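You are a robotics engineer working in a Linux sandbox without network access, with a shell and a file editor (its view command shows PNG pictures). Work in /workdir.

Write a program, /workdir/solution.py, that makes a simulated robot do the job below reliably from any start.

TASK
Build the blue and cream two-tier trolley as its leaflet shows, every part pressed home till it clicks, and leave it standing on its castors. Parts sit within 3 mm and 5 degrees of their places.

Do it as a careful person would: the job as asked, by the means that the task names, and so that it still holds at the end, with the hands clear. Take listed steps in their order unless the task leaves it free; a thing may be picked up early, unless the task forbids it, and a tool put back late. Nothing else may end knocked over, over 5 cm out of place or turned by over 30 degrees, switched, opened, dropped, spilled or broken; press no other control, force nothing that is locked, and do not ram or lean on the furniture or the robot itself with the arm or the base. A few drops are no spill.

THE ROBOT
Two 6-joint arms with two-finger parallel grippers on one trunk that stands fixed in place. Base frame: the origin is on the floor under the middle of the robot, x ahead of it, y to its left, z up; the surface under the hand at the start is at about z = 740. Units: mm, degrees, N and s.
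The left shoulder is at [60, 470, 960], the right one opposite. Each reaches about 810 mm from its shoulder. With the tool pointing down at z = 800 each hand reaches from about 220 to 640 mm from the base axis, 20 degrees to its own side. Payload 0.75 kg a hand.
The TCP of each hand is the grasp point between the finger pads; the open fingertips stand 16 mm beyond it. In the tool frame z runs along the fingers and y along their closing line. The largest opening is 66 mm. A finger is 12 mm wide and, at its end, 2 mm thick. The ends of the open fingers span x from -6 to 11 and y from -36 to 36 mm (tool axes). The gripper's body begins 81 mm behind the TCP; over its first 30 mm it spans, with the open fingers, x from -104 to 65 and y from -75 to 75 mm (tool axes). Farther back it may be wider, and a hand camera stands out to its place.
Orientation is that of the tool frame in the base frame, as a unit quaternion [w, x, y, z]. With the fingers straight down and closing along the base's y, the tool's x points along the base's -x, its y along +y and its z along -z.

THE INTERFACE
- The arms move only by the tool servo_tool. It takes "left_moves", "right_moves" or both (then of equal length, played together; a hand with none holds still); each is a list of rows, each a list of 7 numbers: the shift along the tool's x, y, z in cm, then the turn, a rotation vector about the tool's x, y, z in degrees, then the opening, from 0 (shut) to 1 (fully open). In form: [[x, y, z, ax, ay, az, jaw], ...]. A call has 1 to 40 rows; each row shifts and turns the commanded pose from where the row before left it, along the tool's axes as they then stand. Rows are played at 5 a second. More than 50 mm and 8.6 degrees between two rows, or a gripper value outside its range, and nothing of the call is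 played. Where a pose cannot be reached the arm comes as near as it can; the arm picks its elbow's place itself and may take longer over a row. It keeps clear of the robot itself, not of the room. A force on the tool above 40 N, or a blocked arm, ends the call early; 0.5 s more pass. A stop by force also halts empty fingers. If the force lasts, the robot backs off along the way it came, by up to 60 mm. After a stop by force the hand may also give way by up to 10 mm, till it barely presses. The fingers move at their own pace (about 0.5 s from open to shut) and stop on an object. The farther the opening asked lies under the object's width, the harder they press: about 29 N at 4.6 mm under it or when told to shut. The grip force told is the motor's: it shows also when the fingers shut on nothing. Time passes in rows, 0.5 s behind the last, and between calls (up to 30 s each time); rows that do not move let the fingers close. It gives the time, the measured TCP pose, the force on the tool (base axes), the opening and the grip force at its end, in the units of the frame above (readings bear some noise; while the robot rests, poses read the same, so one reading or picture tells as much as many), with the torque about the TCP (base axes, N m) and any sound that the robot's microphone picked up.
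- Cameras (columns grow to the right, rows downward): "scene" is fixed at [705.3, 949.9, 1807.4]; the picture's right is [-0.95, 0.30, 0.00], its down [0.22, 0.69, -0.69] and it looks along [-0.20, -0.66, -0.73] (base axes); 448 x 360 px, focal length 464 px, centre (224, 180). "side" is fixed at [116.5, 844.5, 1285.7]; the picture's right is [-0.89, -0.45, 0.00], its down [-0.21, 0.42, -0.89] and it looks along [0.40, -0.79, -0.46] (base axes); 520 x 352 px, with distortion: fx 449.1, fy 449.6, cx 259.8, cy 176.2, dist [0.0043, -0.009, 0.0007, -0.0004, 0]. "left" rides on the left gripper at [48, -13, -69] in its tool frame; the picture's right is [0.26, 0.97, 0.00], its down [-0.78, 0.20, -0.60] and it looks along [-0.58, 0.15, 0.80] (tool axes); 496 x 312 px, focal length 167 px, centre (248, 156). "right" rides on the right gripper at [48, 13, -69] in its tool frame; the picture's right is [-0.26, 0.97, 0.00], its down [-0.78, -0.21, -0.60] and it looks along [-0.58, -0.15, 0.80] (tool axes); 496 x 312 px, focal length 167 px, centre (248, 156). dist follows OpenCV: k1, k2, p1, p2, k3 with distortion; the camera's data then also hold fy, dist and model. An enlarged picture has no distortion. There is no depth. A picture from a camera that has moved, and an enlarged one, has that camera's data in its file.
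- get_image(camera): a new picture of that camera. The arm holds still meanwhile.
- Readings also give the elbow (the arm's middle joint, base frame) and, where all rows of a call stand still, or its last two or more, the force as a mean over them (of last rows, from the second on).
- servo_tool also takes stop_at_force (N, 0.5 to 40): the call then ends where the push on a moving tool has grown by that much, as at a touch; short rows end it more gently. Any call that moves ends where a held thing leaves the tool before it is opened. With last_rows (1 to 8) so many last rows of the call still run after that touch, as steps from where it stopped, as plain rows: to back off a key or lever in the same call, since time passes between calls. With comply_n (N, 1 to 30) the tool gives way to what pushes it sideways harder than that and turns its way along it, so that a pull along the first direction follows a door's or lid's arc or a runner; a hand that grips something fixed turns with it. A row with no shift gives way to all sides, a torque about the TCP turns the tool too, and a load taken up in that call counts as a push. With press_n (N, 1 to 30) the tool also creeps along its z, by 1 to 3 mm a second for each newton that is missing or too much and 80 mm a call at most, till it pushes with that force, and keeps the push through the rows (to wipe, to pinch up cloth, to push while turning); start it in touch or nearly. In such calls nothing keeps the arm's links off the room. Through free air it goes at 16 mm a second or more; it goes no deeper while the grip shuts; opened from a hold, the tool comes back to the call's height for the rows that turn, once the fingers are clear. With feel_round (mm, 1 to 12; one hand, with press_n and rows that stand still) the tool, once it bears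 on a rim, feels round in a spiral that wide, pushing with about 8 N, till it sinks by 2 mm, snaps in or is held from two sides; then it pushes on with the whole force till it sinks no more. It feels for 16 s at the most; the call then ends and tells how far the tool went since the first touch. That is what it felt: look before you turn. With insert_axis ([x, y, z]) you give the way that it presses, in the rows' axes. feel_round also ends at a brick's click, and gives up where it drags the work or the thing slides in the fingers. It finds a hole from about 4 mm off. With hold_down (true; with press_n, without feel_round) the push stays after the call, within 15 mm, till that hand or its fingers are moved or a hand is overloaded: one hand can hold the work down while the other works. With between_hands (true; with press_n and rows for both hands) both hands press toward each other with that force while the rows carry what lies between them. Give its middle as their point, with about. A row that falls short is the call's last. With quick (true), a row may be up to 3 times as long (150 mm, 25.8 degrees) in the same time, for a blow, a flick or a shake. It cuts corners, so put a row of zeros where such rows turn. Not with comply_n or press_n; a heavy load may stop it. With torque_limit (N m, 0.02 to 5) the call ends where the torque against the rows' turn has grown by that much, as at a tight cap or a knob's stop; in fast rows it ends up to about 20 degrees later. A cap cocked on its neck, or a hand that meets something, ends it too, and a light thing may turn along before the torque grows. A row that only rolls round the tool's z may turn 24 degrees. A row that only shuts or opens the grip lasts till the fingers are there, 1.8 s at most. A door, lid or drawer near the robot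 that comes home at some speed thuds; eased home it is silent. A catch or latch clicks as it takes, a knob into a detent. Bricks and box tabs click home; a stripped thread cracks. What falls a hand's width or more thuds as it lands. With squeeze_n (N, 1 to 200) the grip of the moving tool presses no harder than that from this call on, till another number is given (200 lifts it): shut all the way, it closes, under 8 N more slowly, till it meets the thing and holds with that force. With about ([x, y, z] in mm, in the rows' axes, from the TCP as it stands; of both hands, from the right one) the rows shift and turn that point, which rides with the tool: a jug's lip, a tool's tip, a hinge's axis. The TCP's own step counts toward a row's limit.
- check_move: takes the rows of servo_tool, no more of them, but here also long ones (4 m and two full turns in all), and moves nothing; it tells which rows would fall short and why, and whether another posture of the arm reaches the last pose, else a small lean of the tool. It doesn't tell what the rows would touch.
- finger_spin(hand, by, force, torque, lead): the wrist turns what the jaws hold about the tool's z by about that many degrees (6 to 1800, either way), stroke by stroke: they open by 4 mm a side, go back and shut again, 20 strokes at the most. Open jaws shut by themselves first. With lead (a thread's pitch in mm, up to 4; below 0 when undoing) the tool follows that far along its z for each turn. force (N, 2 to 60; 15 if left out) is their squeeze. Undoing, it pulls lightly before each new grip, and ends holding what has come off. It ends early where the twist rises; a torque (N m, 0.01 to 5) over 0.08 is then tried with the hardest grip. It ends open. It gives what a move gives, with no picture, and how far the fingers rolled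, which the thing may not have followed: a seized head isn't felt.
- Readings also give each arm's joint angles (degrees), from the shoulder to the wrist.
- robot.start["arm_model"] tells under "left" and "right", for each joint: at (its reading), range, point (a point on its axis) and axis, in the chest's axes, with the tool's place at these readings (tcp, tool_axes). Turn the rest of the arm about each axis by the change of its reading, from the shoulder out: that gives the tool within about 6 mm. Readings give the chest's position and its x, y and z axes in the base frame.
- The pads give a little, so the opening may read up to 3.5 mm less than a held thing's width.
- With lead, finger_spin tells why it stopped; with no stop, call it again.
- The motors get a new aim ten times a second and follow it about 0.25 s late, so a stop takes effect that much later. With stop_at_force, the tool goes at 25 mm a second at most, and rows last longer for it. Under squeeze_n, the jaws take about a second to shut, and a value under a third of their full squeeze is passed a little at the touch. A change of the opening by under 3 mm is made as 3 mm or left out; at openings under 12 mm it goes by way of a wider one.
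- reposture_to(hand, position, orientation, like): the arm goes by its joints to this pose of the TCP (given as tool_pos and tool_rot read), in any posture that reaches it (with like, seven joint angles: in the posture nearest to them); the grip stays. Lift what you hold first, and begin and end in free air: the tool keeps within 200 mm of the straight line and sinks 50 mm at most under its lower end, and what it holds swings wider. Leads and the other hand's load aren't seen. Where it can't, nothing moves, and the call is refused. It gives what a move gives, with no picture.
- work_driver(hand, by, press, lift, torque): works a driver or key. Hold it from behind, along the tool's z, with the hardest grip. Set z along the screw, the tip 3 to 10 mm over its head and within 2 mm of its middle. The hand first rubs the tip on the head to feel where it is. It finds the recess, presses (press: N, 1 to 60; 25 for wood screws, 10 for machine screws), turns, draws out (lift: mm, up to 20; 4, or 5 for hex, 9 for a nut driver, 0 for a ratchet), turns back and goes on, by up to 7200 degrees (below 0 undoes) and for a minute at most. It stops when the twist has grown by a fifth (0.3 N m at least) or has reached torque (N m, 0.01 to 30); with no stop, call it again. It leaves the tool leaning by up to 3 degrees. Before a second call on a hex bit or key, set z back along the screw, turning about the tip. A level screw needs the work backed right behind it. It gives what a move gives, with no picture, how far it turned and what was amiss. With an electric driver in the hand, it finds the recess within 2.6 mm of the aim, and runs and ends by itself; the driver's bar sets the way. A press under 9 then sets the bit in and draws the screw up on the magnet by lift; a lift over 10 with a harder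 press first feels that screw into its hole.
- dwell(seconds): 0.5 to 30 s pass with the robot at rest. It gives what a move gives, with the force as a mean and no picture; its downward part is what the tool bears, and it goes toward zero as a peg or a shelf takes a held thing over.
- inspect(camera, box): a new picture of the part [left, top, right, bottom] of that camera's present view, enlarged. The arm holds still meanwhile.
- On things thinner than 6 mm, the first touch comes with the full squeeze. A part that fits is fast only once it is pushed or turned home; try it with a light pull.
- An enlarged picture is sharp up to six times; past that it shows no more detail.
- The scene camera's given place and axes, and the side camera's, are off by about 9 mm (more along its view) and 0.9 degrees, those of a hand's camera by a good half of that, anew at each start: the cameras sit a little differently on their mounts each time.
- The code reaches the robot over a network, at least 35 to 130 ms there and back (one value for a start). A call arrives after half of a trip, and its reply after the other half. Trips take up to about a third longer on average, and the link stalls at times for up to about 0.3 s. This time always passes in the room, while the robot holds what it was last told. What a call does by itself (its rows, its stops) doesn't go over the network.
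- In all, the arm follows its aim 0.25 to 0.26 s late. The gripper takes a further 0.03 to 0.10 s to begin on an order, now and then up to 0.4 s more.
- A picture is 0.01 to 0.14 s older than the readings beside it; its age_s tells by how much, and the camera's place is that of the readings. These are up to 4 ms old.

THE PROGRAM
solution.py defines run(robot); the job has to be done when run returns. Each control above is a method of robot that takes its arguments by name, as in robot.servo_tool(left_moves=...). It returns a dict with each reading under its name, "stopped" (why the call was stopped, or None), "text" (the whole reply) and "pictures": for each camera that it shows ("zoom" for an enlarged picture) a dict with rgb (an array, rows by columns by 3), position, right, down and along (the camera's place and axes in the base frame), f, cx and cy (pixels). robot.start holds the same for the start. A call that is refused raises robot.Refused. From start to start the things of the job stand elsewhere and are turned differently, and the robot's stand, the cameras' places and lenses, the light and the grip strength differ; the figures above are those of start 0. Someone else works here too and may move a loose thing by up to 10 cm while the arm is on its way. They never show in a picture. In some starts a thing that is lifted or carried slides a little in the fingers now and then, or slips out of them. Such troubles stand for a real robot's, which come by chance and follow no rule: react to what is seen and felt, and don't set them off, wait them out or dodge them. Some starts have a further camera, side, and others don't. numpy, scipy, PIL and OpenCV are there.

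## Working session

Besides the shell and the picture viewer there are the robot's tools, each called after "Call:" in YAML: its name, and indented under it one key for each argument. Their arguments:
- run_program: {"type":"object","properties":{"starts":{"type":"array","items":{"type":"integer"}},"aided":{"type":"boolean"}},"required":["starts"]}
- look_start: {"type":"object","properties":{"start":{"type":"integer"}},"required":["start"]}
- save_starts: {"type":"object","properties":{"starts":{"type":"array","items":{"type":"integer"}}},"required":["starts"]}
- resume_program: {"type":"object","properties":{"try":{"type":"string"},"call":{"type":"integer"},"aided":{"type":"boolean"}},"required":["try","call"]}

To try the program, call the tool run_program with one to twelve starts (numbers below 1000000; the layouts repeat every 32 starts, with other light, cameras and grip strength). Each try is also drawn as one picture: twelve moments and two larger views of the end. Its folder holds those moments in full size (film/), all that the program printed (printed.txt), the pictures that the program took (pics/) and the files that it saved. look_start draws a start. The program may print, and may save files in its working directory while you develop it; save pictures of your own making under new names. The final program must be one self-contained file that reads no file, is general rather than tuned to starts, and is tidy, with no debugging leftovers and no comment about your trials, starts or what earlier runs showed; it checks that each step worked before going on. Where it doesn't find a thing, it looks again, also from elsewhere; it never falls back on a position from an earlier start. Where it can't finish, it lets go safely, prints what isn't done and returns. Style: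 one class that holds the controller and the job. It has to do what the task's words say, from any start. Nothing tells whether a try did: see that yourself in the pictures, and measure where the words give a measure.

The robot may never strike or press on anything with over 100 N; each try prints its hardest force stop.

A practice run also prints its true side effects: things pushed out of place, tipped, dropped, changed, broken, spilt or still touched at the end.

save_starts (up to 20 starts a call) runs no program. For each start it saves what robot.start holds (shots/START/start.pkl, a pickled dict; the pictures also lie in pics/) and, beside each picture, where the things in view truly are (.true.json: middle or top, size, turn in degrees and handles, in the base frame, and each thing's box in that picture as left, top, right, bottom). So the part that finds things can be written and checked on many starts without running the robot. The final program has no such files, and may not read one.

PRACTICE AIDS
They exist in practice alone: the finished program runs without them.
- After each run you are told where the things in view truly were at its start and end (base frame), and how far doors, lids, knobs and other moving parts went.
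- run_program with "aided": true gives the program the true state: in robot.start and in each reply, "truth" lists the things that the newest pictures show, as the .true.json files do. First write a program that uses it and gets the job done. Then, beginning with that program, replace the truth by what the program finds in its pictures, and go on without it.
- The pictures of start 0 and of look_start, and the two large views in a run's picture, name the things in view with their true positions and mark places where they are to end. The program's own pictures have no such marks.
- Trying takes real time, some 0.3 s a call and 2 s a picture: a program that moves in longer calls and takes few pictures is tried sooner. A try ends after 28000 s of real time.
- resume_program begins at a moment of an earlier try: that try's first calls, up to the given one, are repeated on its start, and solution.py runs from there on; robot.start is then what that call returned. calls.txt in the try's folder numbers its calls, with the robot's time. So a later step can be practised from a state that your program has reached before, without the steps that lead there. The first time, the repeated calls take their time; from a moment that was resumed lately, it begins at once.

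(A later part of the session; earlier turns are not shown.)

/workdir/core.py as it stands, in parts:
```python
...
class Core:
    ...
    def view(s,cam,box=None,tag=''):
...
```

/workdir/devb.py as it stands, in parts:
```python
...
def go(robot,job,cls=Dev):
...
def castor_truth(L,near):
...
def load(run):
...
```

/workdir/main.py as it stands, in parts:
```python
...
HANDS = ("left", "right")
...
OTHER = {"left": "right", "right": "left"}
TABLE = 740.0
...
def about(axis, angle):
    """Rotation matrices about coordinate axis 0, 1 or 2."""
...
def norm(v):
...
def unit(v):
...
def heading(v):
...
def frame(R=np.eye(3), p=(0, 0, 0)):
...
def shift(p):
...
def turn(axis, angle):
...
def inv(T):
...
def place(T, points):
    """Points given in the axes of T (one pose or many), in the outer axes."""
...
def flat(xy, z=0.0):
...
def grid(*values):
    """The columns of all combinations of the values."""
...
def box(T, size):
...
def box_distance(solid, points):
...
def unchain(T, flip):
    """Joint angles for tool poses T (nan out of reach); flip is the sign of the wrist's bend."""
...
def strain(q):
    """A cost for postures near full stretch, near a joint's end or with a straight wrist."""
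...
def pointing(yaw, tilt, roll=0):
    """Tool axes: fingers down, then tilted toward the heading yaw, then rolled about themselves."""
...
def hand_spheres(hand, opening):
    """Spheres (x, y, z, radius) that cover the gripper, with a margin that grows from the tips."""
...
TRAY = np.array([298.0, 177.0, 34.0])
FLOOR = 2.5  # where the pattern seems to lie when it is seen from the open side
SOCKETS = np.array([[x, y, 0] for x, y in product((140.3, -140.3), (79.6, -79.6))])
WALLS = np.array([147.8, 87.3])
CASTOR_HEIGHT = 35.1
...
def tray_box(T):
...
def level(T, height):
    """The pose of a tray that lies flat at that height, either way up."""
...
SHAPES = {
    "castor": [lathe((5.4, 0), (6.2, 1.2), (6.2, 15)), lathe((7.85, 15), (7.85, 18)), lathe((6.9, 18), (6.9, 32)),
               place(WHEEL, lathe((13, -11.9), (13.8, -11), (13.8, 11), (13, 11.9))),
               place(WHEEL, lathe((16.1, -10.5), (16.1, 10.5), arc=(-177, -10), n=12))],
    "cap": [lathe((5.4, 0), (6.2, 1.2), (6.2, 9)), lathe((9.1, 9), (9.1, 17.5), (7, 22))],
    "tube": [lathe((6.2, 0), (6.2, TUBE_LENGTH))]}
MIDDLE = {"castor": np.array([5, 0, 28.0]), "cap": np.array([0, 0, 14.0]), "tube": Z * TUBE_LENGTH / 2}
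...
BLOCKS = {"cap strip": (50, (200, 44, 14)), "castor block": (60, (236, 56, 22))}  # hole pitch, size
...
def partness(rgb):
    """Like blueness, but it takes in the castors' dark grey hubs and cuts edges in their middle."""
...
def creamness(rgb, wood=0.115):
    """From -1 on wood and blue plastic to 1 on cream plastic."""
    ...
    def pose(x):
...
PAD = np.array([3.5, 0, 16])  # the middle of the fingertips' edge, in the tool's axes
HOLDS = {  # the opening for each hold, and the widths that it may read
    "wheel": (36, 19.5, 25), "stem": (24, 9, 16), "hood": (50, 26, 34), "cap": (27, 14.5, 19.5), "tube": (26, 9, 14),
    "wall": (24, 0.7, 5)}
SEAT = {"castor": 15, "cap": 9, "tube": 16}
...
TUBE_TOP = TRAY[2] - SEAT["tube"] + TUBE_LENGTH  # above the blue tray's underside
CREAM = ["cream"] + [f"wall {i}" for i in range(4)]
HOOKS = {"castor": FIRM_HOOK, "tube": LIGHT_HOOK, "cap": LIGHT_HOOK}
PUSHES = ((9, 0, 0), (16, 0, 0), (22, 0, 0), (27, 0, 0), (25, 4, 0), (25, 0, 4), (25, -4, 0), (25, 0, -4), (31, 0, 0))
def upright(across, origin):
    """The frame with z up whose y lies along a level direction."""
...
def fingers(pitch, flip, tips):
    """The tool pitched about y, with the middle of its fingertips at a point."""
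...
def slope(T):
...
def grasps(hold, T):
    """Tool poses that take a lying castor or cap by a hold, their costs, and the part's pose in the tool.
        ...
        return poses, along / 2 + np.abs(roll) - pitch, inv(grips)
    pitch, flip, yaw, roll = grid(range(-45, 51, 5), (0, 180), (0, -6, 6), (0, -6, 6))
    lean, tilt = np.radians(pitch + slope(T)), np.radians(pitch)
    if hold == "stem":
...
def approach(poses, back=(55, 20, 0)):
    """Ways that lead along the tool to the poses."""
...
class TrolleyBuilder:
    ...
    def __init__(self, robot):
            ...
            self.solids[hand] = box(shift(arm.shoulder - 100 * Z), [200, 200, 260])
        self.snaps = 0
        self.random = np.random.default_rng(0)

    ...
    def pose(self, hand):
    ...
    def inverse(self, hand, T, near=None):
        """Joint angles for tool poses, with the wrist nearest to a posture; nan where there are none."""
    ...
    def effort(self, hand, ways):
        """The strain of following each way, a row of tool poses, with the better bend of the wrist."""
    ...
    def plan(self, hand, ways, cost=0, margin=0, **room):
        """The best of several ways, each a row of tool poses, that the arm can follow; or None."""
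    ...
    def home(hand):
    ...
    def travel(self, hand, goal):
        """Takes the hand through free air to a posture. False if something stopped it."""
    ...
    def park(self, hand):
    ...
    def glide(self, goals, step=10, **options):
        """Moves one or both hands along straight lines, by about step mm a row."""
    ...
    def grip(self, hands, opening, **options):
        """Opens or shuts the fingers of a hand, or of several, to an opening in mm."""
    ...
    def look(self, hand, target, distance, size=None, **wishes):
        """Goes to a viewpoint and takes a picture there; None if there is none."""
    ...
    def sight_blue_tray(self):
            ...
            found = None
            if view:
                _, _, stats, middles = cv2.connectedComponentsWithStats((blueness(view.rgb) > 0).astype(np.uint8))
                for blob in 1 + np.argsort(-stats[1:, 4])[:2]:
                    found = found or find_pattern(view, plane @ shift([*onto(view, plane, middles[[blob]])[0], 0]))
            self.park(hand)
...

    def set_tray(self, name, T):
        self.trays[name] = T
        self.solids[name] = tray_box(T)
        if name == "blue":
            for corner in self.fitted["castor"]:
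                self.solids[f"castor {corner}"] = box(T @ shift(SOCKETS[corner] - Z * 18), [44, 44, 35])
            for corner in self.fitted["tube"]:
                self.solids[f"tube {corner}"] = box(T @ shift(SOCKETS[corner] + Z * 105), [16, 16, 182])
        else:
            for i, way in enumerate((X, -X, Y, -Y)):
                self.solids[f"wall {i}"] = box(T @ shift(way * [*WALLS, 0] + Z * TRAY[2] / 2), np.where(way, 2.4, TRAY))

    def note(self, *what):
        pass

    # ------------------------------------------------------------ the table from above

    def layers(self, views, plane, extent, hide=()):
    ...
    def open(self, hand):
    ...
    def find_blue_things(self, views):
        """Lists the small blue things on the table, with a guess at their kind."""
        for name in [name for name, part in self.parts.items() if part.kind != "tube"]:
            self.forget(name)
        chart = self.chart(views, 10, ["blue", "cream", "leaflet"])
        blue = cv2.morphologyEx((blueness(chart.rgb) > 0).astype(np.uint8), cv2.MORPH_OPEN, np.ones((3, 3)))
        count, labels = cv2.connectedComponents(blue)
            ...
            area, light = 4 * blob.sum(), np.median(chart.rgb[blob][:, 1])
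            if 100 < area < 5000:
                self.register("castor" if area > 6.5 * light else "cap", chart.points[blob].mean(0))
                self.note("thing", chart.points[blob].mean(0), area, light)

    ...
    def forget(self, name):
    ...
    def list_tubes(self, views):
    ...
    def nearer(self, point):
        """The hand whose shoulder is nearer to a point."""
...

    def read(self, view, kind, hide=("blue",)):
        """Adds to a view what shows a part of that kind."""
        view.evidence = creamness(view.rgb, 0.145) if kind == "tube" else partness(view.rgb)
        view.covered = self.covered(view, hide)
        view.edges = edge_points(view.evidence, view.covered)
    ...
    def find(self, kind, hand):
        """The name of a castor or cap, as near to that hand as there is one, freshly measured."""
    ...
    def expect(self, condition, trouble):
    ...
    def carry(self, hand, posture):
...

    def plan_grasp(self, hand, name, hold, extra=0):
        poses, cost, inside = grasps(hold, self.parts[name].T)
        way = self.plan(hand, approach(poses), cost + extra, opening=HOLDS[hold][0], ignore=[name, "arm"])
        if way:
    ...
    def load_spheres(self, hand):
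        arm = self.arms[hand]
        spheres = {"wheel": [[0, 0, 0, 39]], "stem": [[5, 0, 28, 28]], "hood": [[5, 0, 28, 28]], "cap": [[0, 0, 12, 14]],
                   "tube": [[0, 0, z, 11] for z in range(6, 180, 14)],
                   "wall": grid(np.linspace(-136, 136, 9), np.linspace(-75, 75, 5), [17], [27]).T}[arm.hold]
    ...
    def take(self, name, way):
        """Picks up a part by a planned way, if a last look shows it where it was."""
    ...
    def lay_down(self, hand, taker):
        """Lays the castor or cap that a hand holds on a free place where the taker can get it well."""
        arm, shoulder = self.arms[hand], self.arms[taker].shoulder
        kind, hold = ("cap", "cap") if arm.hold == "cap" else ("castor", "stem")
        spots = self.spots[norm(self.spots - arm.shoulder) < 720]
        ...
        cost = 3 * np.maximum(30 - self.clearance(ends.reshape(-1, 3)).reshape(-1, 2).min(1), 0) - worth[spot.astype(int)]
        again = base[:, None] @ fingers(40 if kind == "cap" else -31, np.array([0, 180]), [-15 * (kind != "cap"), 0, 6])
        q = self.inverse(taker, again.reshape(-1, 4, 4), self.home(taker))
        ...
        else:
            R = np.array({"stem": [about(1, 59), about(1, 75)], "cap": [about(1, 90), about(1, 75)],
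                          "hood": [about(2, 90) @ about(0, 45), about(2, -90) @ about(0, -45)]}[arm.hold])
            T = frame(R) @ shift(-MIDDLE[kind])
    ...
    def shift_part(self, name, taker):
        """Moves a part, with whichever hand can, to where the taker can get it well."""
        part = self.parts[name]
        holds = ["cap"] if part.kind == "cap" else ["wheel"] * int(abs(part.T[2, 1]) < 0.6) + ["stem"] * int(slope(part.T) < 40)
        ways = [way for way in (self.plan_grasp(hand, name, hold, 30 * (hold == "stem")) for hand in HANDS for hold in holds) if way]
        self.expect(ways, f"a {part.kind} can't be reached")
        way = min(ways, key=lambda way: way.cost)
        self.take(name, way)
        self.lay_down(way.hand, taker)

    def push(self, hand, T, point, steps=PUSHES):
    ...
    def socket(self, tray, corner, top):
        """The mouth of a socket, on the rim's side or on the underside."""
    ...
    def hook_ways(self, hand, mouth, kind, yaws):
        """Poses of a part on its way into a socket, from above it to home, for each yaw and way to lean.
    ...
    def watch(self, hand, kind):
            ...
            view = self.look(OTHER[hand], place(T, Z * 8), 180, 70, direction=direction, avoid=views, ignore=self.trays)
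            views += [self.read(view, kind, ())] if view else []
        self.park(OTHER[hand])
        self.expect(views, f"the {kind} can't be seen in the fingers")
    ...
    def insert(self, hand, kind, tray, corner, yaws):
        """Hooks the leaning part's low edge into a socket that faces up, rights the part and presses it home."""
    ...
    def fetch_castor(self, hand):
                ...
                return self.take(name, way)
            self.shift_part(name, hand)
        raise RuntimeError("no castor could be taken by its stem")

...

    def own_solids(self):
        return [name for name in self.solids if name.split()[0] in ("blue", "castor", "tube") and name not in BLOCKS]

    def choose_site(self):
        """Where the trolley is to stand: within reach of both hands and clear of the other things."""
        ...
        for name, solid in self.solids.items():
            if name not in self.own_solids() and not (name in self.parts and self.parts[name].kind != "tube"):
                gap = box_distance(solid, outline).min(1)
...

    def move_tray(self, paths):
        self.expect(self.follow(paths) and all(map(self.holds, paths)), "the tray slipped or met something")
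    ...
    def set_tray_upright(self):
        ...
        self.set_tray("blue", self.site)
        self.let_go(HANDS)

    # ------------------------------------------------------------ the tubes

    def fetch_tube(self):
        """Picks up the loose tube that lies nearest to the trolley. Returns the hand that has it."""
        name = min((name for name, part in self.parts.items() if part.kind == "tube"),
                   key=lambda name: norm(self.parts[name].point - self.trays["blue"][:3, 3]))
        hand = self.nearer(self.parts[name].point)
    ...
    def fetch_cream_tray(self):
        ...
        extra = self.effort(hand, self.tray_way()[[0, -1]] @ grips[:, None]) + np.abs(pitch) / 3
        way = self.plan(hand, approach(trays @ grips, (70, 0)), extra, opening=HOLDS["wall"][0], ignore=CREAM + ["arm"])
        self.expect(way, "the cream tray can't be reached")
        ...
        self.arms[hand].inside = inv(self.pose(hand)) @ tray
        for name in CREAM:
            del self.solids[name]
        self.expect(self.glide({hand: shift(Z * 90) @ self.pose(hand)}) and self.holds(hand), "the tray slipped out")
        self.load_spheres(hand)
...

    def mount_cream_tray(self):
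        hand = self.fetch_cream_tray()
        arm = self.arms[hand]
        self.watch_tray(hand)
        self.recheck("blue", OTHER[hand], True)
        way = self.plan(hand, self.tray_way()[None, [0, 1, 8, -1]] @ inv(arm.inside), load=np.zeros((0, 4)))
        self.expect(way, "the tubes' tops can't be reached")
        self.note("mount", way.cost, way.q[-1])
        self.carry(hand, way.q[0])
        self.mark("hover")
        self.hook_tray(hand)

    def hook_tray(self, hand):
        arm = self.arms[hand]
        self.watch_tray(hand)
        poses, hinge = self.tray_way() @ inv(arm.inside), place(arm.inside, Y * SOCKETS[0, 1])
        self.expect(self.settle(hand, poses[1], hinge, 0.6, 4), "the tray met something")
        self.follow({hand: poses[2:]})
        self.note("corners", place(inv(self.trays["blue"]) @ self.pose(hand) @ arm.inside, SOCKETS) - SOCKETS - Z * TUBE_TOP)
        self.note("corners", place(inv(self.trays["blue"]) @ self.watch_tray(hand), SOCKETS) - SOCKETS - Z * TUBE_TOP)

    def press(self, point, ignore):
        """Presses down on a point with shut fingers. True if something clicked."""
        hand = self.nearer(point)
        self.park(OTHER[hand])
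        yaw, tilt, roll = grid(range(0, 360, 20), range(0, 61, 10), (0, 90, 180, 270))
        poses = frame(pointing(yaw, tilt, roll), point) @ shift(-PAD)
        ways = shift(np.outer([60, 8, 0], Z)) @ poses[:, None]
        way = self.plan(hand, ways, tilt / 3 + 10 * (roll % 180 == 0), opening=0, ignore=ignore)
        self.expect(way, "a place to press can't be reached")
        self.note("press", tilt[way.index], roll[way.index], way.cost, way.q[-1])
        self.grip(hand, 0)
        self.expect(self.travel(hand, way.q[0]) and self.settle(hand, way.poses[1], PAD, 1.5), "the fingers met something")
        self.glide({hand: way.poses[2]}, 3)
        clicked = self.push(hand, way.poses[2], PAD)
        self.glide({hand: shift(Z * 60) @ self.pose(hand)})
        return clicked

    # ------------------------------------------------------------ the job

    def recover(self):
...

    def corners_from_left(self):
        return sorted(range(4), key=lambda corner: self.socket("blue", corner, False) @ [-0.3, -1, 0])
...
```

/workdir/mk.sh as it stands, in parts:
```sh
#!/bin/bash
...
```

```bash
cd /workdir && PYTHONPATH=tmp python3 - <<'E'
from ed import *
# --- solids
cut('60','    def set_tray(self','    def note(self','''    def set_tray(self, name, T):
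        """Notes where a tray is, and with it all that is fitted to it."""
        poses = {name: T}
        if self.stacked:
            poses = {"blue": T @ shift(-Z * STOREY * (name == "cream")), "cream": T @ shift(Z * STOREY * (name == "blue"))}
        self.trays.update(poses)
        for name, T in poses.items():
            self.solids[name] = tray_box(T)
            for kind, (tray, height, size) in FITTED.items():
                for corner in self.fitted[kind] if tray == name else ():
                    self.solids[f"{name} {kind} {corner}"] = box(T @ shift(SOCKETS[corner] + Z * height), size)

    def trolley(self):
        """The names of the solids that make up the trolley so far."""
        return [name for name in self.solids if name.split()[0] in ("blue", "cream")[:1 + self.stacked]]

''')
cut('70','    def own_solids','    def choose_site','')
sub('70','self.own_solids()','self.trolley()',0)
sub('30','''CREAM = ["cream"] + [f"wall {i}" for i in range(4)]
''','''STOREY = TUBE_TOP - 15
FITTED = {  # the tray that takes each kind of part, and the height and size of a box round the fitted part
    "castor": ("blue", -18, [44, 44, 35]), "tube": ("blue", 105, [16, 16, 182]), "cap": ("cream", 40, [18, 18, 13])}
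''')
sub('50','        self.snaps = 0\n','        self.snaps, self.stacked, self.site, self.spots = 0, False, None, None\n')
sub('70','ignore=CREAM + ["arm"]','ignore=["cream", "arm"]')
sub('70','''        for name in CREAM:
            del self.solids[name]
''','''        del self.solids["cream"]
''')
sub('60','''        for name in [name for name, part in self.parts.items() if part.kind != "tube"]:
            self.forget(name)
        chart = self.chart(views, 10, ["blue", "cream", "leaflet"])
        blue =''','''        chart = self.chart(views, 10, self.trolley() + ["cream", "leaflet"])
        known = [part.point for part in self.parts.values() if part.kind != "tube"]
        blue =''')
sub('60','''            if 100 < area < 5000:
                self.register("castor" if area > 6.5 * light else "cap", chart.points[blob].mean(0))
                self.note("thing", chart.points[blob].mean(0), area, light)''','''            point = chart.points[blob].mean(0)
            if 100 < area < 5000 and all(norm(point - other) > 15 for other in known):
                self.register("castor" if area > 6.5 * light and len(self.fitted["castor"]) < 4 else "cap", point)
                self.note("thing", point, area, light)''')
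sub('60','''    def read(self, view, kind, hide=("blue",)):
        """Adds to a view what shows a part of that kind."""
        view.evidence = creamness(view.rgb, 0.145) if kind == "tube" else partness(view.rgb)
        view.covered = self.covered(view, hide)''','''    def read(self, view, kind):
        """Adds to a view what shows a part of that kind on the table."""
        view.evidence = creamness(view.rgb, 0.145) if kind == "tube" else partness(view.rgb)
        view.covered = self.covered(view, self.trolley())''')
sub('70','''            views += [self.read(view, kind, ())] if view else []
''','''            if view:
                view.covered = self.covered(view)
                views.append(view)
''')
# --- rough grip on a cap
sub('30','''    "wall": (24, 0.7, 5)}''','''    "wall": (24, 0.7, 5), "lump": (33, 9, 28)}''')
sub('30','''    pitch, flip, yaw, roll = grid(range(-45, 51, 5), (0, 180), (0, -6, 6), (0, -6, 6))
''','''    if hold == "lump":
        yaw, pitch, flip, roll = grid(range(-90, 90, 10), range(-30, 31, 10), (0, 180), (0, -10, 10))
        lying = upright(np.cross(Z, T[:3, 2]), place(T, MIDDLE["cap"]))
        poses = lying @ turn(2, yaw) @ turn(0, roll) @ fingers(pitch, flip, -np.outer(7 - np.abs(pitch) / 9 - np.abs(roll) / 4, Z))
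        cost = 60 + 30 * np.abs(np.sin(np.radians(2 * yaw))) + np.abs(yaw) / 6 + np.abs(pitch) / 3 + 2 * np.abs(roll)
        return poses, cost, inv(poses) @ lying @ turn(1, 90) @ shift(-MIDDLE["cap"])
    pitch, flip, yaw, roll = grid(range(-45, 51, 5), (0, 180), (0, -6, 6), (0, -6, 6))
''')
sub('70','''"cap": [[0, 0, 12, 14]],''','''"cap": [[0, 0, 12, 14]],
                   "lump": [[0, 0, 12, 14]],''')
sub('70','''("cap", "cap") if arm.hold == "cap" else''','''("cap", "cap") if arm.hold in ("cap", "lump") else''')
sub('70','''"cap": [about(1, 90), about(1, 75)],
''','''"cap": [about(1, 90), about(1, 80)], "lump": [about(1, 90)] * 2,
''')
sub('70','''        holds = ["cap"] if part.kind == "cap" else''','''        holds = ["cap", "lump"] if part.kind == "cap" else''')
sub('70','fingers(40 if kind == "cap" else -31','fingers(25 if kind == "cap" else -31')
sub('70','''    def plan_grasp(self, hand, name, hold, extra=0):
        poses, cost, inside = grasps(hold, self.parts[name].T)
        way = self.plan(hand, approach(poses), cost + extra,''','''    def plan_grasp(self, hand, name, hold, then=None):
        """The best way to take a part; then may list ways, in poses of the part, of which one is to follow."""
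        poses, cost, inside = grasps(hold, self.parts[name].T)
        inside = np.broadcast_to(inside, poses.shape)
        if then is not None:
            cost = cost + self.effort(hand, then @ inv(inside)[:, None, None]).min(1) + np.maximum(60 + 100 * inside[:, 2, 2], 0) / 2
        way = self.plan(hand, approach(poses), cost,''')
sub('70','self.plan_grasp(hand, name, hold, 30 * (hold == "stem"))','self.plan_grasp(hand, name, hold)')
sub('70','way = min(ways, key=lambda way: way.cost)','way = min(ways, key=lambda way: way.cost + 30 * (way.hold == "stem"))')
# --- site
sub('70','''    def move_tray(self''','''    def crowding(self, points):
        """Whether points on the table lie near, under or behind the trolley's site."""
        along, near, _ = place(inv(self.site), points).T
        return (np.abs(along) < TRAY[0] / 2 + 65) & (near < TRAY[1] / 2 + 65)

    def clear_site(self):
        """Moves the caps that would be in the trolley's way, and leaves one within easy reach of each hand."""
        self.site, stuck = self.choose_site(), []
        self.spots = self.spots[~self.crowding(self.spots) & ~self.crowding(self.spots + 8 * unit(self.site[:3, 3] - self.spots))]
        self.find_blue_things(self.scan())
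        for _ in range(10):
            caps = sorted((name for name in self.parts if self.parts[name].kind != "tube"), key=lambda name: self.parts[name].point[1])
            for name in caps:
                point = self.parts[name].point
                taker = {caps[0]: "right", caps[-1]: "left"}.get(name, self.nearer(point))
                if (self.crowding(point) or norm(point - self.arms[taker].shoulder) > 680) and all(norm(point - p) > 10 for p in stuck):
                    self.park(OTHER[self.nearer(point)])
                    name = self.examine(name, self.nearer(point))
                    if name and not self.shift_part(name, taker):
                        stuck.append(self.parts[name].point)
                    break
            else:
                return

    def move_tray(self''')
sub('70','''        self.expect(ways, f"a {part.kind} can't be reached")
        way = min(ways, key=lambda way: way.cost + 30 * (way.hold == "stem"))
        self.take(name, way)
        self.lay_down(way.hand, taker)
''','''        self.note("shift", part.point, [(way.hand, way.hold, int(way.cost)) for way in ways])
        if ways:
            way = min(ways, key=lambda way: way.cost + 30 * (way.hold == "stem"))
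            self.take(name, way)
            self.lay_down(way.hand, taker)
        return bool(ways)
''')
sub('70','''to where the taker can get it well."""
        part =''','''to where the taker can get it well. False if neither can."""
        part =''')
sub('70','''            self.shift_part(name, hand)
        raise''','''            self.expect(self.shift_part(name, hand), "a castor can't be reached")
        raise''')
sub('70','''        self.let_go(HANDS)
''','''        self.let_go(HANDS)

    def turn_over(self):
        self.raise_tray()
        self.set_tray_upright()
        self.park("right")
        self.expect(self.locate_tray("blue", self.site, "left"), "the blue tray doesn't stand on its castors")
''')
cut('70','    def mount_cream_tray','    # ------------------------------------------------------------ the job','''    def mount_cream_tray(self):
        """Hooks the cream tray onto the near tubes, lowers it onto the far ones and lets go."""
        hand = self.fetch_cream_tray()
        arm = self.arms[hand]
        self.watch_tray(hand)
        for attempt in range(6):
            self.recheck("blue", OTHER[hand], True)
            way = self.plan(hand, self.tray_way()[None, [0, 1, 8, -1]] @ inv(arm.inside), load=np.zeros((0, 4)))
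            self.expect(way, "the tubes' tops can't be reached")
            self.note("mount", way.cost, way.q[-1])
            if not attempt:
                self.carry(hand, way.q[0])
            self.watch_tray(hand)
            poses, hinge = self.tray_way() @ inv(arm.inside), place(arm.inside, Y * SOCKETS[0, 1])
            self.expect(self.settle(hand, poses[1], hinge, 0.6, 4), "the tray met something")
            self.follow({hand: poses[2:]})
            tray = self.watch_tray(hand)
            depths = TUBE_TOP - place(inv(self.trays["blue"]) @ tray, SOCKETS)[:, 2]
            self.note("depths", depths)
            if depths.min() > 4:
                self.let_go(hand)
                self.stacked = True
                return self.set_tray("cream", level(tray, TABLE + CASTOR_HEIGHT + STOREY))
            self.glide({hand: shift(Z * 25) @ self.pose(hand)}, 3)
            self.glide({hand: shift(Z * 10) @ poses[0]})
        raise RuntimeError("the cream tray didn't go onto the tubes")

    def press(self, point, ignore):
        """Presses down on a point with shut fingers. True if something clicked."""
        hand, tray = self.nearer(point), self.trays["cream"]
        self.park(OTHER[hand])
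        yaw, tilt, roll = grid(range(0, 360, 20), range(0, 61, 10), (0, 90, 180, 270))
        poses = frame(pointing(yaw, tilt, roll), point) @ shift(-PAD)
        spheres = hand_spheres(hand, 0)
        x, y, z = np.moveaxis(place(inv(tray) @ poses, spheres[:, :3]), -1, 0)
        gap = np.hypot(np.maximum(np.abs(x) - WALLS[0], np.abs(y) - WALLS[1]), np.maximum(z - TRAY[2], 0)) - spheres[:, 3]
        cost = tilt / 3 + 10 * (roll % 180 == 0) + np.where(gap.min(1) > 4, 0, np.inf)
        way = self.plan(hand, shift(np.outer([60, 8, 0], Z)) @ poses[:, None], cost, opening=0, ignore=self.trolley())
        self.expect(way, "a place to press can't be reached")
        self.note("press", tilt[way.index], roll[way.index], way.cost, way.q[-1])
        self.grip(hand, 0)
        self.expect(self.travel(hand, way.q[0]) and self.settle(hand, way.poses[1], PAD, 1.5), "the fingers met something")
        self.glide({hand: way.poses[2]}, 3)
        clicked = self.push(hand, way.poses[2], PAD)
        self.glide({hand: shift(Z * 60) @ self.pose(hand)})
        return clicked

    def press_cream_tray(self):
        for corner in range(4):
            self.recheck("cream", self.nearer(self.socket("cream", corner, True)), True)
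            self.note("CLICK", self.press(place(self.trays["cream"], SOCKETS[corner] * [0.87, 0.78, 1] + Z * (FLOOR + 2)), []))

    # ------------------------------------------------------------ the caps

    def fit_cap(self, corner):
        """Takes a cap by its head and presses it into the top of a corner."""
        mouth, yaws = self.socket("cream", corner, True), np.arange(0, 360, 15)
        caps = [part.point for part in self.parts.values() if part.kind == "cap"]
        hand = self.nearer(mouth)
        if SOCKETS[corner, 1] > 0 and caps:
            hand = min(HANDS, key=lambda h: norm(caps - self.arms[h].shoulder).min() + norm(mouth - self.arms[h].shoulder) / 2)
        for _ in range(4):
            name = self.find("cap", hand)
            way = self.plan_grasp(hand, name, "cap", self.hook_ways(hand, mouth, "cap", yaws)[:, [0, -1]])
            if way:
                self.take(name, way)
                self.recheck("cream", OTHER[hand], True)
                return self.insert(hand, "cap", "cream", corner, yaws)
            self.expect(self.shift_part(name, hand), "a cap can't be reached")
        raise RuntimeError("no cap could be taken by its head")

''')
cut('70','    def corners_from_left',None,'''    def build(self):
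        self.survey()
        for corner in sorted(range(4), key=lambda corner: self.socket("blue", corner, False) @ [-0.3, -1, 0]):
            self.persist(self.fit_castor, corner)
        self.persist(self.clear_site)
        self.mark("castors")
        self.persist(self.turn_over)
        self.mark("upright")
        for corner in (3, 2, 1, 0):
            self.persist(self.fit_tube, corner)
        self.mark("tubes")
        self.persist(self.mount_cream_tray)
        self.persist(self.press_cream_tray)
        self.mark("stacked")
        for corner in (3, 1, 2, 0):
            self.persist(self.fit_cap, corner)
        for hand in HANDS:
            self.park(hand)

''')
E
./mk.sh; cat > tmp/sim.py <<'E'
# offline ideal-robot harness: python3 tmp/sim.py [-v] layouts...
import sys; sys.path.insert(0,'/workdir')
from devb import *
import main,json,glob
V='-v' in sys.argv
LEAF={0:(150,0),1:(144,-48),2:(125,-15),4:(158,22),5:(160,48),6:(150,3),13:(150,-12),19:(148,20)}
def truth(n):
    L={}
    for f in glob.glob('/workdir/shots/%d/pics/*.true.json'%n):
        for t in json.load(open(f))['things']: L[(t['name'],tuple(np.round(t['centre'],0)))]=t
    return list(L.values())
main.agreement=lambda *a:1
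main.find_pattern=lambda *a:None
main.track=lambda v,T,k:(T,1)
class Sim(TrolleyBuilder):
    def __init__(s,n):
        class R: start=pickle.load(open('/workdir/shots/0/start.pkl','rb')); Refused=KeyError
        super().__init__(R); s.n=n; s.q={h:s.home(h) for h in HANDS}; s.log=[]; s.moves=0
    def note(s,*a):
        l=' '.join(str(round(float(x),1) if isinstance(x,(float,np.floating)) else x.round().astype(int) if isinstance(x,np.ndarray) else x) for x in a); s.log.append(l)
        if V and a[0] not in('took','last look','watch','handed','hooked','depths','CLICK','taker'): print('   ',l)
    def mark(s,*a): pass
    def survey(s):
        L=truth(s.n); get=lambda n:[t for t in L if t['name']==n]
        x0,y0,_=get('blue trolley tray')[0]['centre']; s.set_tray('blue',frame(about(2,90)@about(0,180),[x0,y0,774]))
        t=get('cream trolley tray')[0]; s.set_tray('cream',frame(about(2,t['yaw']),[*t['centre'][:2],740]))
        dx,dy=LEAF.get(s.n,(135,0)); s.solids['leaflet']=box(shift([x0+dx,y0+dy,740])@turn(1,22)@shift([100,0,150]),[200,445,380])
        for name,p in(('cap strip',(x0-180,y0-40)),('castor block',(x0-155,y0+310))): z=BLOCKS[name][1]; s.solids[name]=box(frame(about(2,90),[*p,740+z[2]/2]),z)
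        s.world=[]
        for t in get('blue castor'):
            try: T=castor_truth(L,np.array(t['centre'])); assert norm(place(T,Z*9)-t['centre'])<3
            except Exception: T=frame(about(2,t['yaw']+90)@about(1,59),t['centre'])@shift(-Z*9)
            s.register('castor',place(T,MIDDLE['castor']),T)
        for t in get('blue end cap'): T=frame(about(2,t['yaw']+90)@about(1,90),t['centre'])@shift(-Z*11); s.register('cap',place(T,MIDDLE['cap']),T)
        tubes=[frame(about(2,(t['yaw']+180)%180-90)@about(1,90),t['centre'])@shift(-Z*90) for t in get('cream tube')]
        s.find_tubes=lambda *a:tubes; s.list_tubes([])
        s.spots=flat(grid(np.arange(x0-250+35,620,10),np.arange(-400,y0+460,10)).T,TABLE)
        s.count={k:sum(p.kind==k for p in s.parts.values()) for k in SHAPES}
    def joints(s,h): return s.q[h]
    def width(s,h): a=s.arms[h]; return a.opening or (np.mean(HOLDS[a.hold][1:]) if a.hold else 0)
    def swing(s,h,q): s.q[h]=q; return True
    def call(s,*a,**k): return True
    def follow(s,paths,*a,**k):
        for h,P in paths.items():
            for T in P:
                q=s.inverse(h,T); s.expect(not np.isnan(q).any(),'out of reach in '+sys._getframe(2).f_code.co_name)
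                if np.abs(q-s.q[h]).max()>40: s.note('JUMP',sys._getframe(1).f_code.co_name,sys._getframe(2).f_code.co_name,h,s.q[h],q)
                s.q[h]=q
        return True
    def settle(s,h,T,*a,**k): return s.glide({h:T})
    def push(s,*a,**k): return True
    def picture(s,h,*a,**k): return Record(T=s.pose(h)@s.arms[h].eye)
    def covered(s,*a): pass
    def read(s,v,*a): return v
    def scan(s,*a): return []
    def find_blue_things(s,*a): pass
    def watch_tray(s,h): return s.pose(h)@s.arms[h].inside
    def locate_tray(s,name,guess,hand,views=2): return s.look(hand,guess[:3,3],230,ignore=[name]) is not None
    def recheck(s,name,hand,move=False): s.expect(s.locate_tray(name,s.trays[name],hand),'no view of tray'); s.park(hand)
    def examine(s,name,hand):
        p=s.parts[name]; views=[]
        for _ in range(3):
            v=s.look(hand,p.point,160,size=120,avoid=views,ignore=[name]); views+=[v] if v else []
        s.expect(views,'no view of part %s'%p.point); return name
    def let_go(s,hands,back=45):
        if hands in HANDS and s.arms[hands].inside is not None: s.left=s.pose(hands)@s.arms[hands].inside; s.left_hold=s.arms[hands].hold
        super().let_go(hands,back)
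    def register(s,kind,point,T=None):
        if T is None:
            s.moves+=1; yaw=heading(s.left[:3,2])
            if kind=='cap': T=frame(about(2,yaw)@about(1,90),[*point[:2],749.1])@shift(-MIDDLE[kind])
            else:
                yaw=float(s.log[-1].split(']')[1].split()[0]); T=frame(about(2,yaw)@about(1,59))@shift(-MIDDLE[kind]); T=shift([*point[:2],740-place(T,np.vstack(SHAPES[kind]))[:,2].min()])@T
        return super().register(kind,point,T)
    def persist(s,step,*a): s.step=(step.__name__,*a); return step(*a)
if __name__=='__main__':
  for n in [int(a) for a in sys.argv[1:] if a!='-v'] or range(20):
    s=Sim(n); t0=time.time()
    try: s.build(); r='ok'
    except (RuntimeError,ValueError) as e: r='FAIL %s %s | %s'%(s.step,e,s.log[-1][:90] if s.log else '')
    print(n,list(s.count.values()),r,'moves',s.moves,'stuck',sum(l.startswith('shift') and l.endswith('[]') for l in s.log),'jumps',sum('JUMP' in l for l in s.log),'%.0fs'%(time.time()-t0),flush=True)
E
export OMP_NUM_THREADS=1; (python3 tmp/sim.py 0 1 2 3 4 5 6 7 8 9 > tmp/s1.txt 2>&1 &  python3 tmp/sim.py 10 11 12 13 14 15 16 17 18 19 > tmp/s2.txt 2>&1; wait); cat tmp/s1.txt tmp/s2.txt | cut -c1-220
```

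```text
0 [4, 4, 4] FAIL ('fit_cap', 2) a cap's socket can't be reached | took cap [np.float64(17.0)] moves 4 stuck 0 jumps 0 4s
1 [4, 4, 4] FAIL ('fit_cap', 1) a cap's socket can't be reached | took cap [np.float64(17.0)] moves 4 stuck 0 jumps 0 4s
2 [4, 4, 4] FAIL ('fit_cap', 3) a cap's socket can't be reached | took cap [np.float64(17.0)] moves 7 stuck 0 jumps 0 5s
3 [4, 4, 4] FAIL ('fit_cap', 3) no free way for the right arm | CLICK True moves 4 stuck 0 jumps 0 4s
4 [4, 4, 4] FAIL ('fit_castor', 1) a castor can't be reached | shift [667 116 754] [] moves 1 stuck 1 jumps 0 0s
5 [4, 4, 4] FAIL ('fit_cap', 0) no free way for the left arm | hooked [ 1  1 -8] 17.0 moves 4 stuck 0 jumps 0 5s
6 [4, 4, 4] FAIL ('fit_castor', 3) a castor can't be reached | shift [582  90 755] [] moves 2 stuck 1 jumps 0 1s
7 [4, 4, 4] FAIL ('fit_castor', 2) a castor can't be reached | shift [300 324 754] [] moves 1 stuck 1 jumps 0 0s
8 [4, 4, 4] FAIL ('fit_cap', 3) a cap's socket can't be reached | took cap [np.float64(17.0)] moves 6 stuck 0 jumps 0 5s
9 [4, 4, 4] FAIL ('turn_over',) out of reach in set_tray_upright | took wall [np.float64(2.85)] moves 7 stuck 0 jumps 0 3s
10 [4, 4, 4] FAIL ('fit_cap', 3) a cap's socket can't be reached | took cap [np.float64(17.0)] moves 4 stuck 0 jumps 0 3s
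11 [4, 4, 4] FAIL ('fit_cap', 2) no free way for the left arm | hooked [-1  1 -8] 17.0 moves 5 stuck 0 jumps 0 4s
12 [4, 4, 4] FAIL ('fit_cap', 2) a cap's socket can't be reached | took cap [np.float64(17.0)] moves 5 stuck 0 jumps 0 5s
13 [4, 4, 4] FAIL ('fit_cap', 3) a cap's socket can't be reached | took cap [np.float64(17.0)] moves 6 stuck 0 jumps 0 5s
14 [4, 4, 4] FAIL ('fit_cap', 1) no free way for the left arm | hooked [-1 -1 -8] 17.0 moves 5 stuck 0 jumps 0 4s
15 [4, 4, 4] FAIL ('fit_cap', 1) a cap's socket can't be reached | took cap [np.float64(17.0)] moves 4 stuck 0 jumps 0 4s
16 [4, 4, 4] FAIL ('fit_cap', 3) a cap's socket can't be reached | took cap [np.float64(17.0)] moves 4 stuck 0 jumps 0 4s
17 [4, 4, 4] FAIL ('press_cream_tray',) a place to press can't be reached | CLICK True moves 6 stuck 0 jumps 0 4s
18 [4, 4, 4] FAIL ('fit_cap', 3) a cap's socket can't be reached | took cap [np.float64(17.0)] moves 6 stuck 0 jumps 0 5s
19 [4, 4, 4] FAIL ('fit_castor', 0) the hands can't meet | took stem [np.float64(12.5)] moves 0 stuck 0 jumps 0 0s
```

```bash
cd /workdir && cat >> tmp/sim.py <<'E'
def why(s,hand,q,opening=None,load=None,ignore=()):
    "the tightest (gap, solid, sphere index, pose index) of postures q"
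    c,r=s.body(hand,np.atleast_2d(q),opening,load); out=[]
    S=dict(s.solids); S['table']=box(shift([500,0,TABLE-503]),[3000,3000,1000])
    for n,b in S.items():
        if n not in ignore: d=box_distance(b,c)-r; i=np.unravel_index(d.argmin(),d.shape); out.append((round(d.min(),1),n,int(i[1]),int(i[0])))
    if 'arm' not in ignore:
        o,z=s.body(OTHER[hand],s.joints(OTHER[hand])); d=norm(c[:,:,None]-o)-z-r[:,None]-25; out.append((round(d.min(),1),'arm'))
    return [(float(a),*b) for a,*b in sorted(out)[:2]]
class Why(Sim):
    def plan(s,hand,ways,cost=0,margin=0,**room):
        w=super().plan(hand,ways,cost,margin,**room)
        if w is None:
            arm=s.arms[hand]; q=np.concatenate([unchain(inv(arm.base)@ways,f)-arm.offsets for f in(1,-1)])
            c=np.tile(cost+np.zeros(len(ways)),2)+strain(q).max(1); ok=np.isfinite(c); ok2=ok&~(np.abs(q-np.roll(q,1,1))[:,1:]>50).any((1,2))
            g=np.array([s.room(hand,x,**room).min() for x in q[ok2][:600]])
            s.whys.append((sys._getframe(1).f_code.co_name,hand,'n',len(q),'reach',int((~np.isnan(q).any((1,2))).sum()),'strain',int(ok.sum()),int(ok2.sum()),len(g) and why(s,hand,q[ok2][g.argmax()],**room)))
        return w
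    def route(s,hand,goal,*a):
        try: return super().route(hand,goal,*a)
        except RuntimeError: s.whys.append(('route',sys._getframe(2).f_code.co_name,s.joints(hand).round(),why(s,hand,s.joints(hand)),goal.round(),why(s,hand,goal))); raise
def explain(n,k=1):
    s=Why(n); s.whys=[]
    try: s.build(); print(n,'ok')
    except (RuntimeError,ValueError) as e:
        print(n,s.step,e,'site',s.site is not None and s.site[:2,3])
        for w in s.whys[-k:]: print('    ',*w)
    return s
E
cat > tmp/w.py <<'E'
import sys; sys.path.insert(0,'/workdir/tmp')
from sim import *
for n in sys.argv[2:]:
    s=explain(int(n),int(sys.argv[1]))
    for h in HANDS:
        if s.arms[h].hold=='cap': print('     pitch',np.degrees(np.arcsin(-s.arms[h].inside[2,2])).round())
E
OMP_NUM_THREADS=1 python3 tmp/w.py 1 0 1 2 3 5 8 11 17 19 | cut -c1-250
```

```text
0 ('fit_cap', 2) a cap's socket can't be reached site [465.   0.]
     insert right n 96 reach 68 strain 25 25 [(-0.8, 'cream', 8, 4), (17.8, 'blue tube 2', 23, 4)]
     pitch -10.0
1 ('fit_cap', 1) a cap's socket can't be reached site [465.   0.]
     insert left n 96 reach 42 strain 37 33 [(-0.6, 'cream', 17, 4), (21.0, 'blue tube 1', 23, 4)]
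     pitch 5.0
2 ('fit_cap', 3) a cap's socket can't be reached site [465.   0.]
     insert right n 96 reach 44 strain 36 34 [(-1.5, 'cream', 14, 4), (19.6, 'blue tube 3', 20, 4)]
     pitch 0.0
3 ('fit_cap', 3) no free way for the right arm site [465.   0.]
     route take [ 66.  22. 108. -18.  54. 111.] [(22.5, 'platform', 47, 0), (38.3, 'cream', 67, 0)] [ 55.  27. 103.   2.  56.  14.] [(6.2, 'cream', 67, 0), (14.5, 'blue tube 2', 54, 0)]
5 ('fit_cap', 0) no free way for the left arm site [465. -35.]
     route take [ -67.   34.   86.   17.   63. -136.] [(34.2, 'cream', 54, 0), (34.4, 'platform', 44, 0)] [-57.  38.  81.  -4.  64. -50.] [(1.4, 'cream', 67, 0), (8.7, 'blue tube 0', 58, 0)]
8 ('fit_cap', 3) a cap's socket can't be reached site [465.  30.]
     insert right n 96 reach 40 strain 35 33 [(-1.6, 'cream', 15, 4), (19.5, 'blue tube 3', 21, 4)]
     pitch 5.0
11 ('fit_cap', 2) no free way for the left arm site [465. -50.]
     route look [-65.  20. 110.  14.  38. -16.] [(21.2, 'platform', 47, 0), (50.6, 'blue tube 0', 58, 0)] [-66.  58.  47.  12. 103. -37.] [(23.1, 'cream', 67, 0), (35.4, 'platform', 59, 0)]
17 ('press_cream_tray',) a place to press can't be reached site [515.  35.]
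     press right n 1008 reach 160 strain 0 0 0
19 ('fit_castor', 0) the hands can't meet site False
     hand_over right n 324 reach 288 strain 0 0 0
```

```bash
cd /workdir && OMP_NUM_THREADS=1 python3 tmp/w.py 4 4 6 7 | cut -c1-200; python3 - <<'E'
import sys; sys.path.insert(0,'/workdir/tmp')
from sim import *
for n in range(20):
    s=Sim(n); s.survey(); o=[]
    for name,p in s.parts.items():
        if p.kind=='tube': continue
        holds=["cap","lump"] if p.kind=='cap' else ["wheel"]*int(abs(p.T[2,1])<.6)+["stem"]*int(slope(p.T)<40)
        w=[w.cost for h in HANDS for hold in holds for w in [s.plan_grasp(h,name,hold)] if w]
        if not w or min(w)>60: o.append('%s(%d,%d) %s'%(p.kind,*p.point[:2],w and int(min(w))))
    print(n,s.trays['blue'][:2,3],*o)
E
```

```text
4 ('fit_castor', 1) a castor can't be reached site False
     plan_grasp left n 1100 reach 46 strain 8 8 [(-29.2, 'blue castor 0', 65, 1), (-28.4, 'blue', 64, 2)]
     plan_grasp left n 720 reach 0 strain 0 0 0
     plan_grasp right n 1100 reach 0 strain 0 0 0
     plan_grasp right n 720 reach 0 strain 0 0 0
6 ('fit_castor', 3) a castor can't be reached site False
     plan_grasp left n 1100 reach 448 strain 275 275 [(-1.0, 'table', 67, 2), (0.9, 'blue castor 1', 63, 1)]
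     plan_grasp left n 720 reach 236 strain 0 0 0
     plan_grasp right n 1100 reach 0 strain 0 0 0
     plan_grasp right n 720 reach 0 strain 0 0 0
7 ('fit_castor', 2) a castor can't be reached site False
     plan_grasp left n 1100 reach 1100 strain 662 662 [(-1.9, 'castor block', 17, 2), (-0.1, 'platform', 67, 2)]
     plan_grasp left n 720 reach 720 strain 102 102 [(-30.8, 'platform', 64, 1), (4.4, 'table', 2, 2)]
     plan_grasp right n 1100 reach 0 strain 0 0 0
     plan_grasp right n 720 reach 0 strain 0 0 0
0 [500.  10.]
1 [500.  60.]
2 [500.  10.]
3 [500.  60.]
4 [550.  60.] castor(667,116) []
5 [500. -40.]
6 [500. -90.]
7 [500.  10.] castor(299,324) []
8 [500.  60.]
9 [500. -90.]
10 [500.  60.]
11 [500. -40.]
12 [501. -40.]
13 [450.  10.]
14 [500. -40.]
15 [500.  10.]
16 [500.  60.] cap(335,199) 100
17 [550.  60.]
18 [500.  60.]
19 [ 550. -140.] cap(663,-95) []
```

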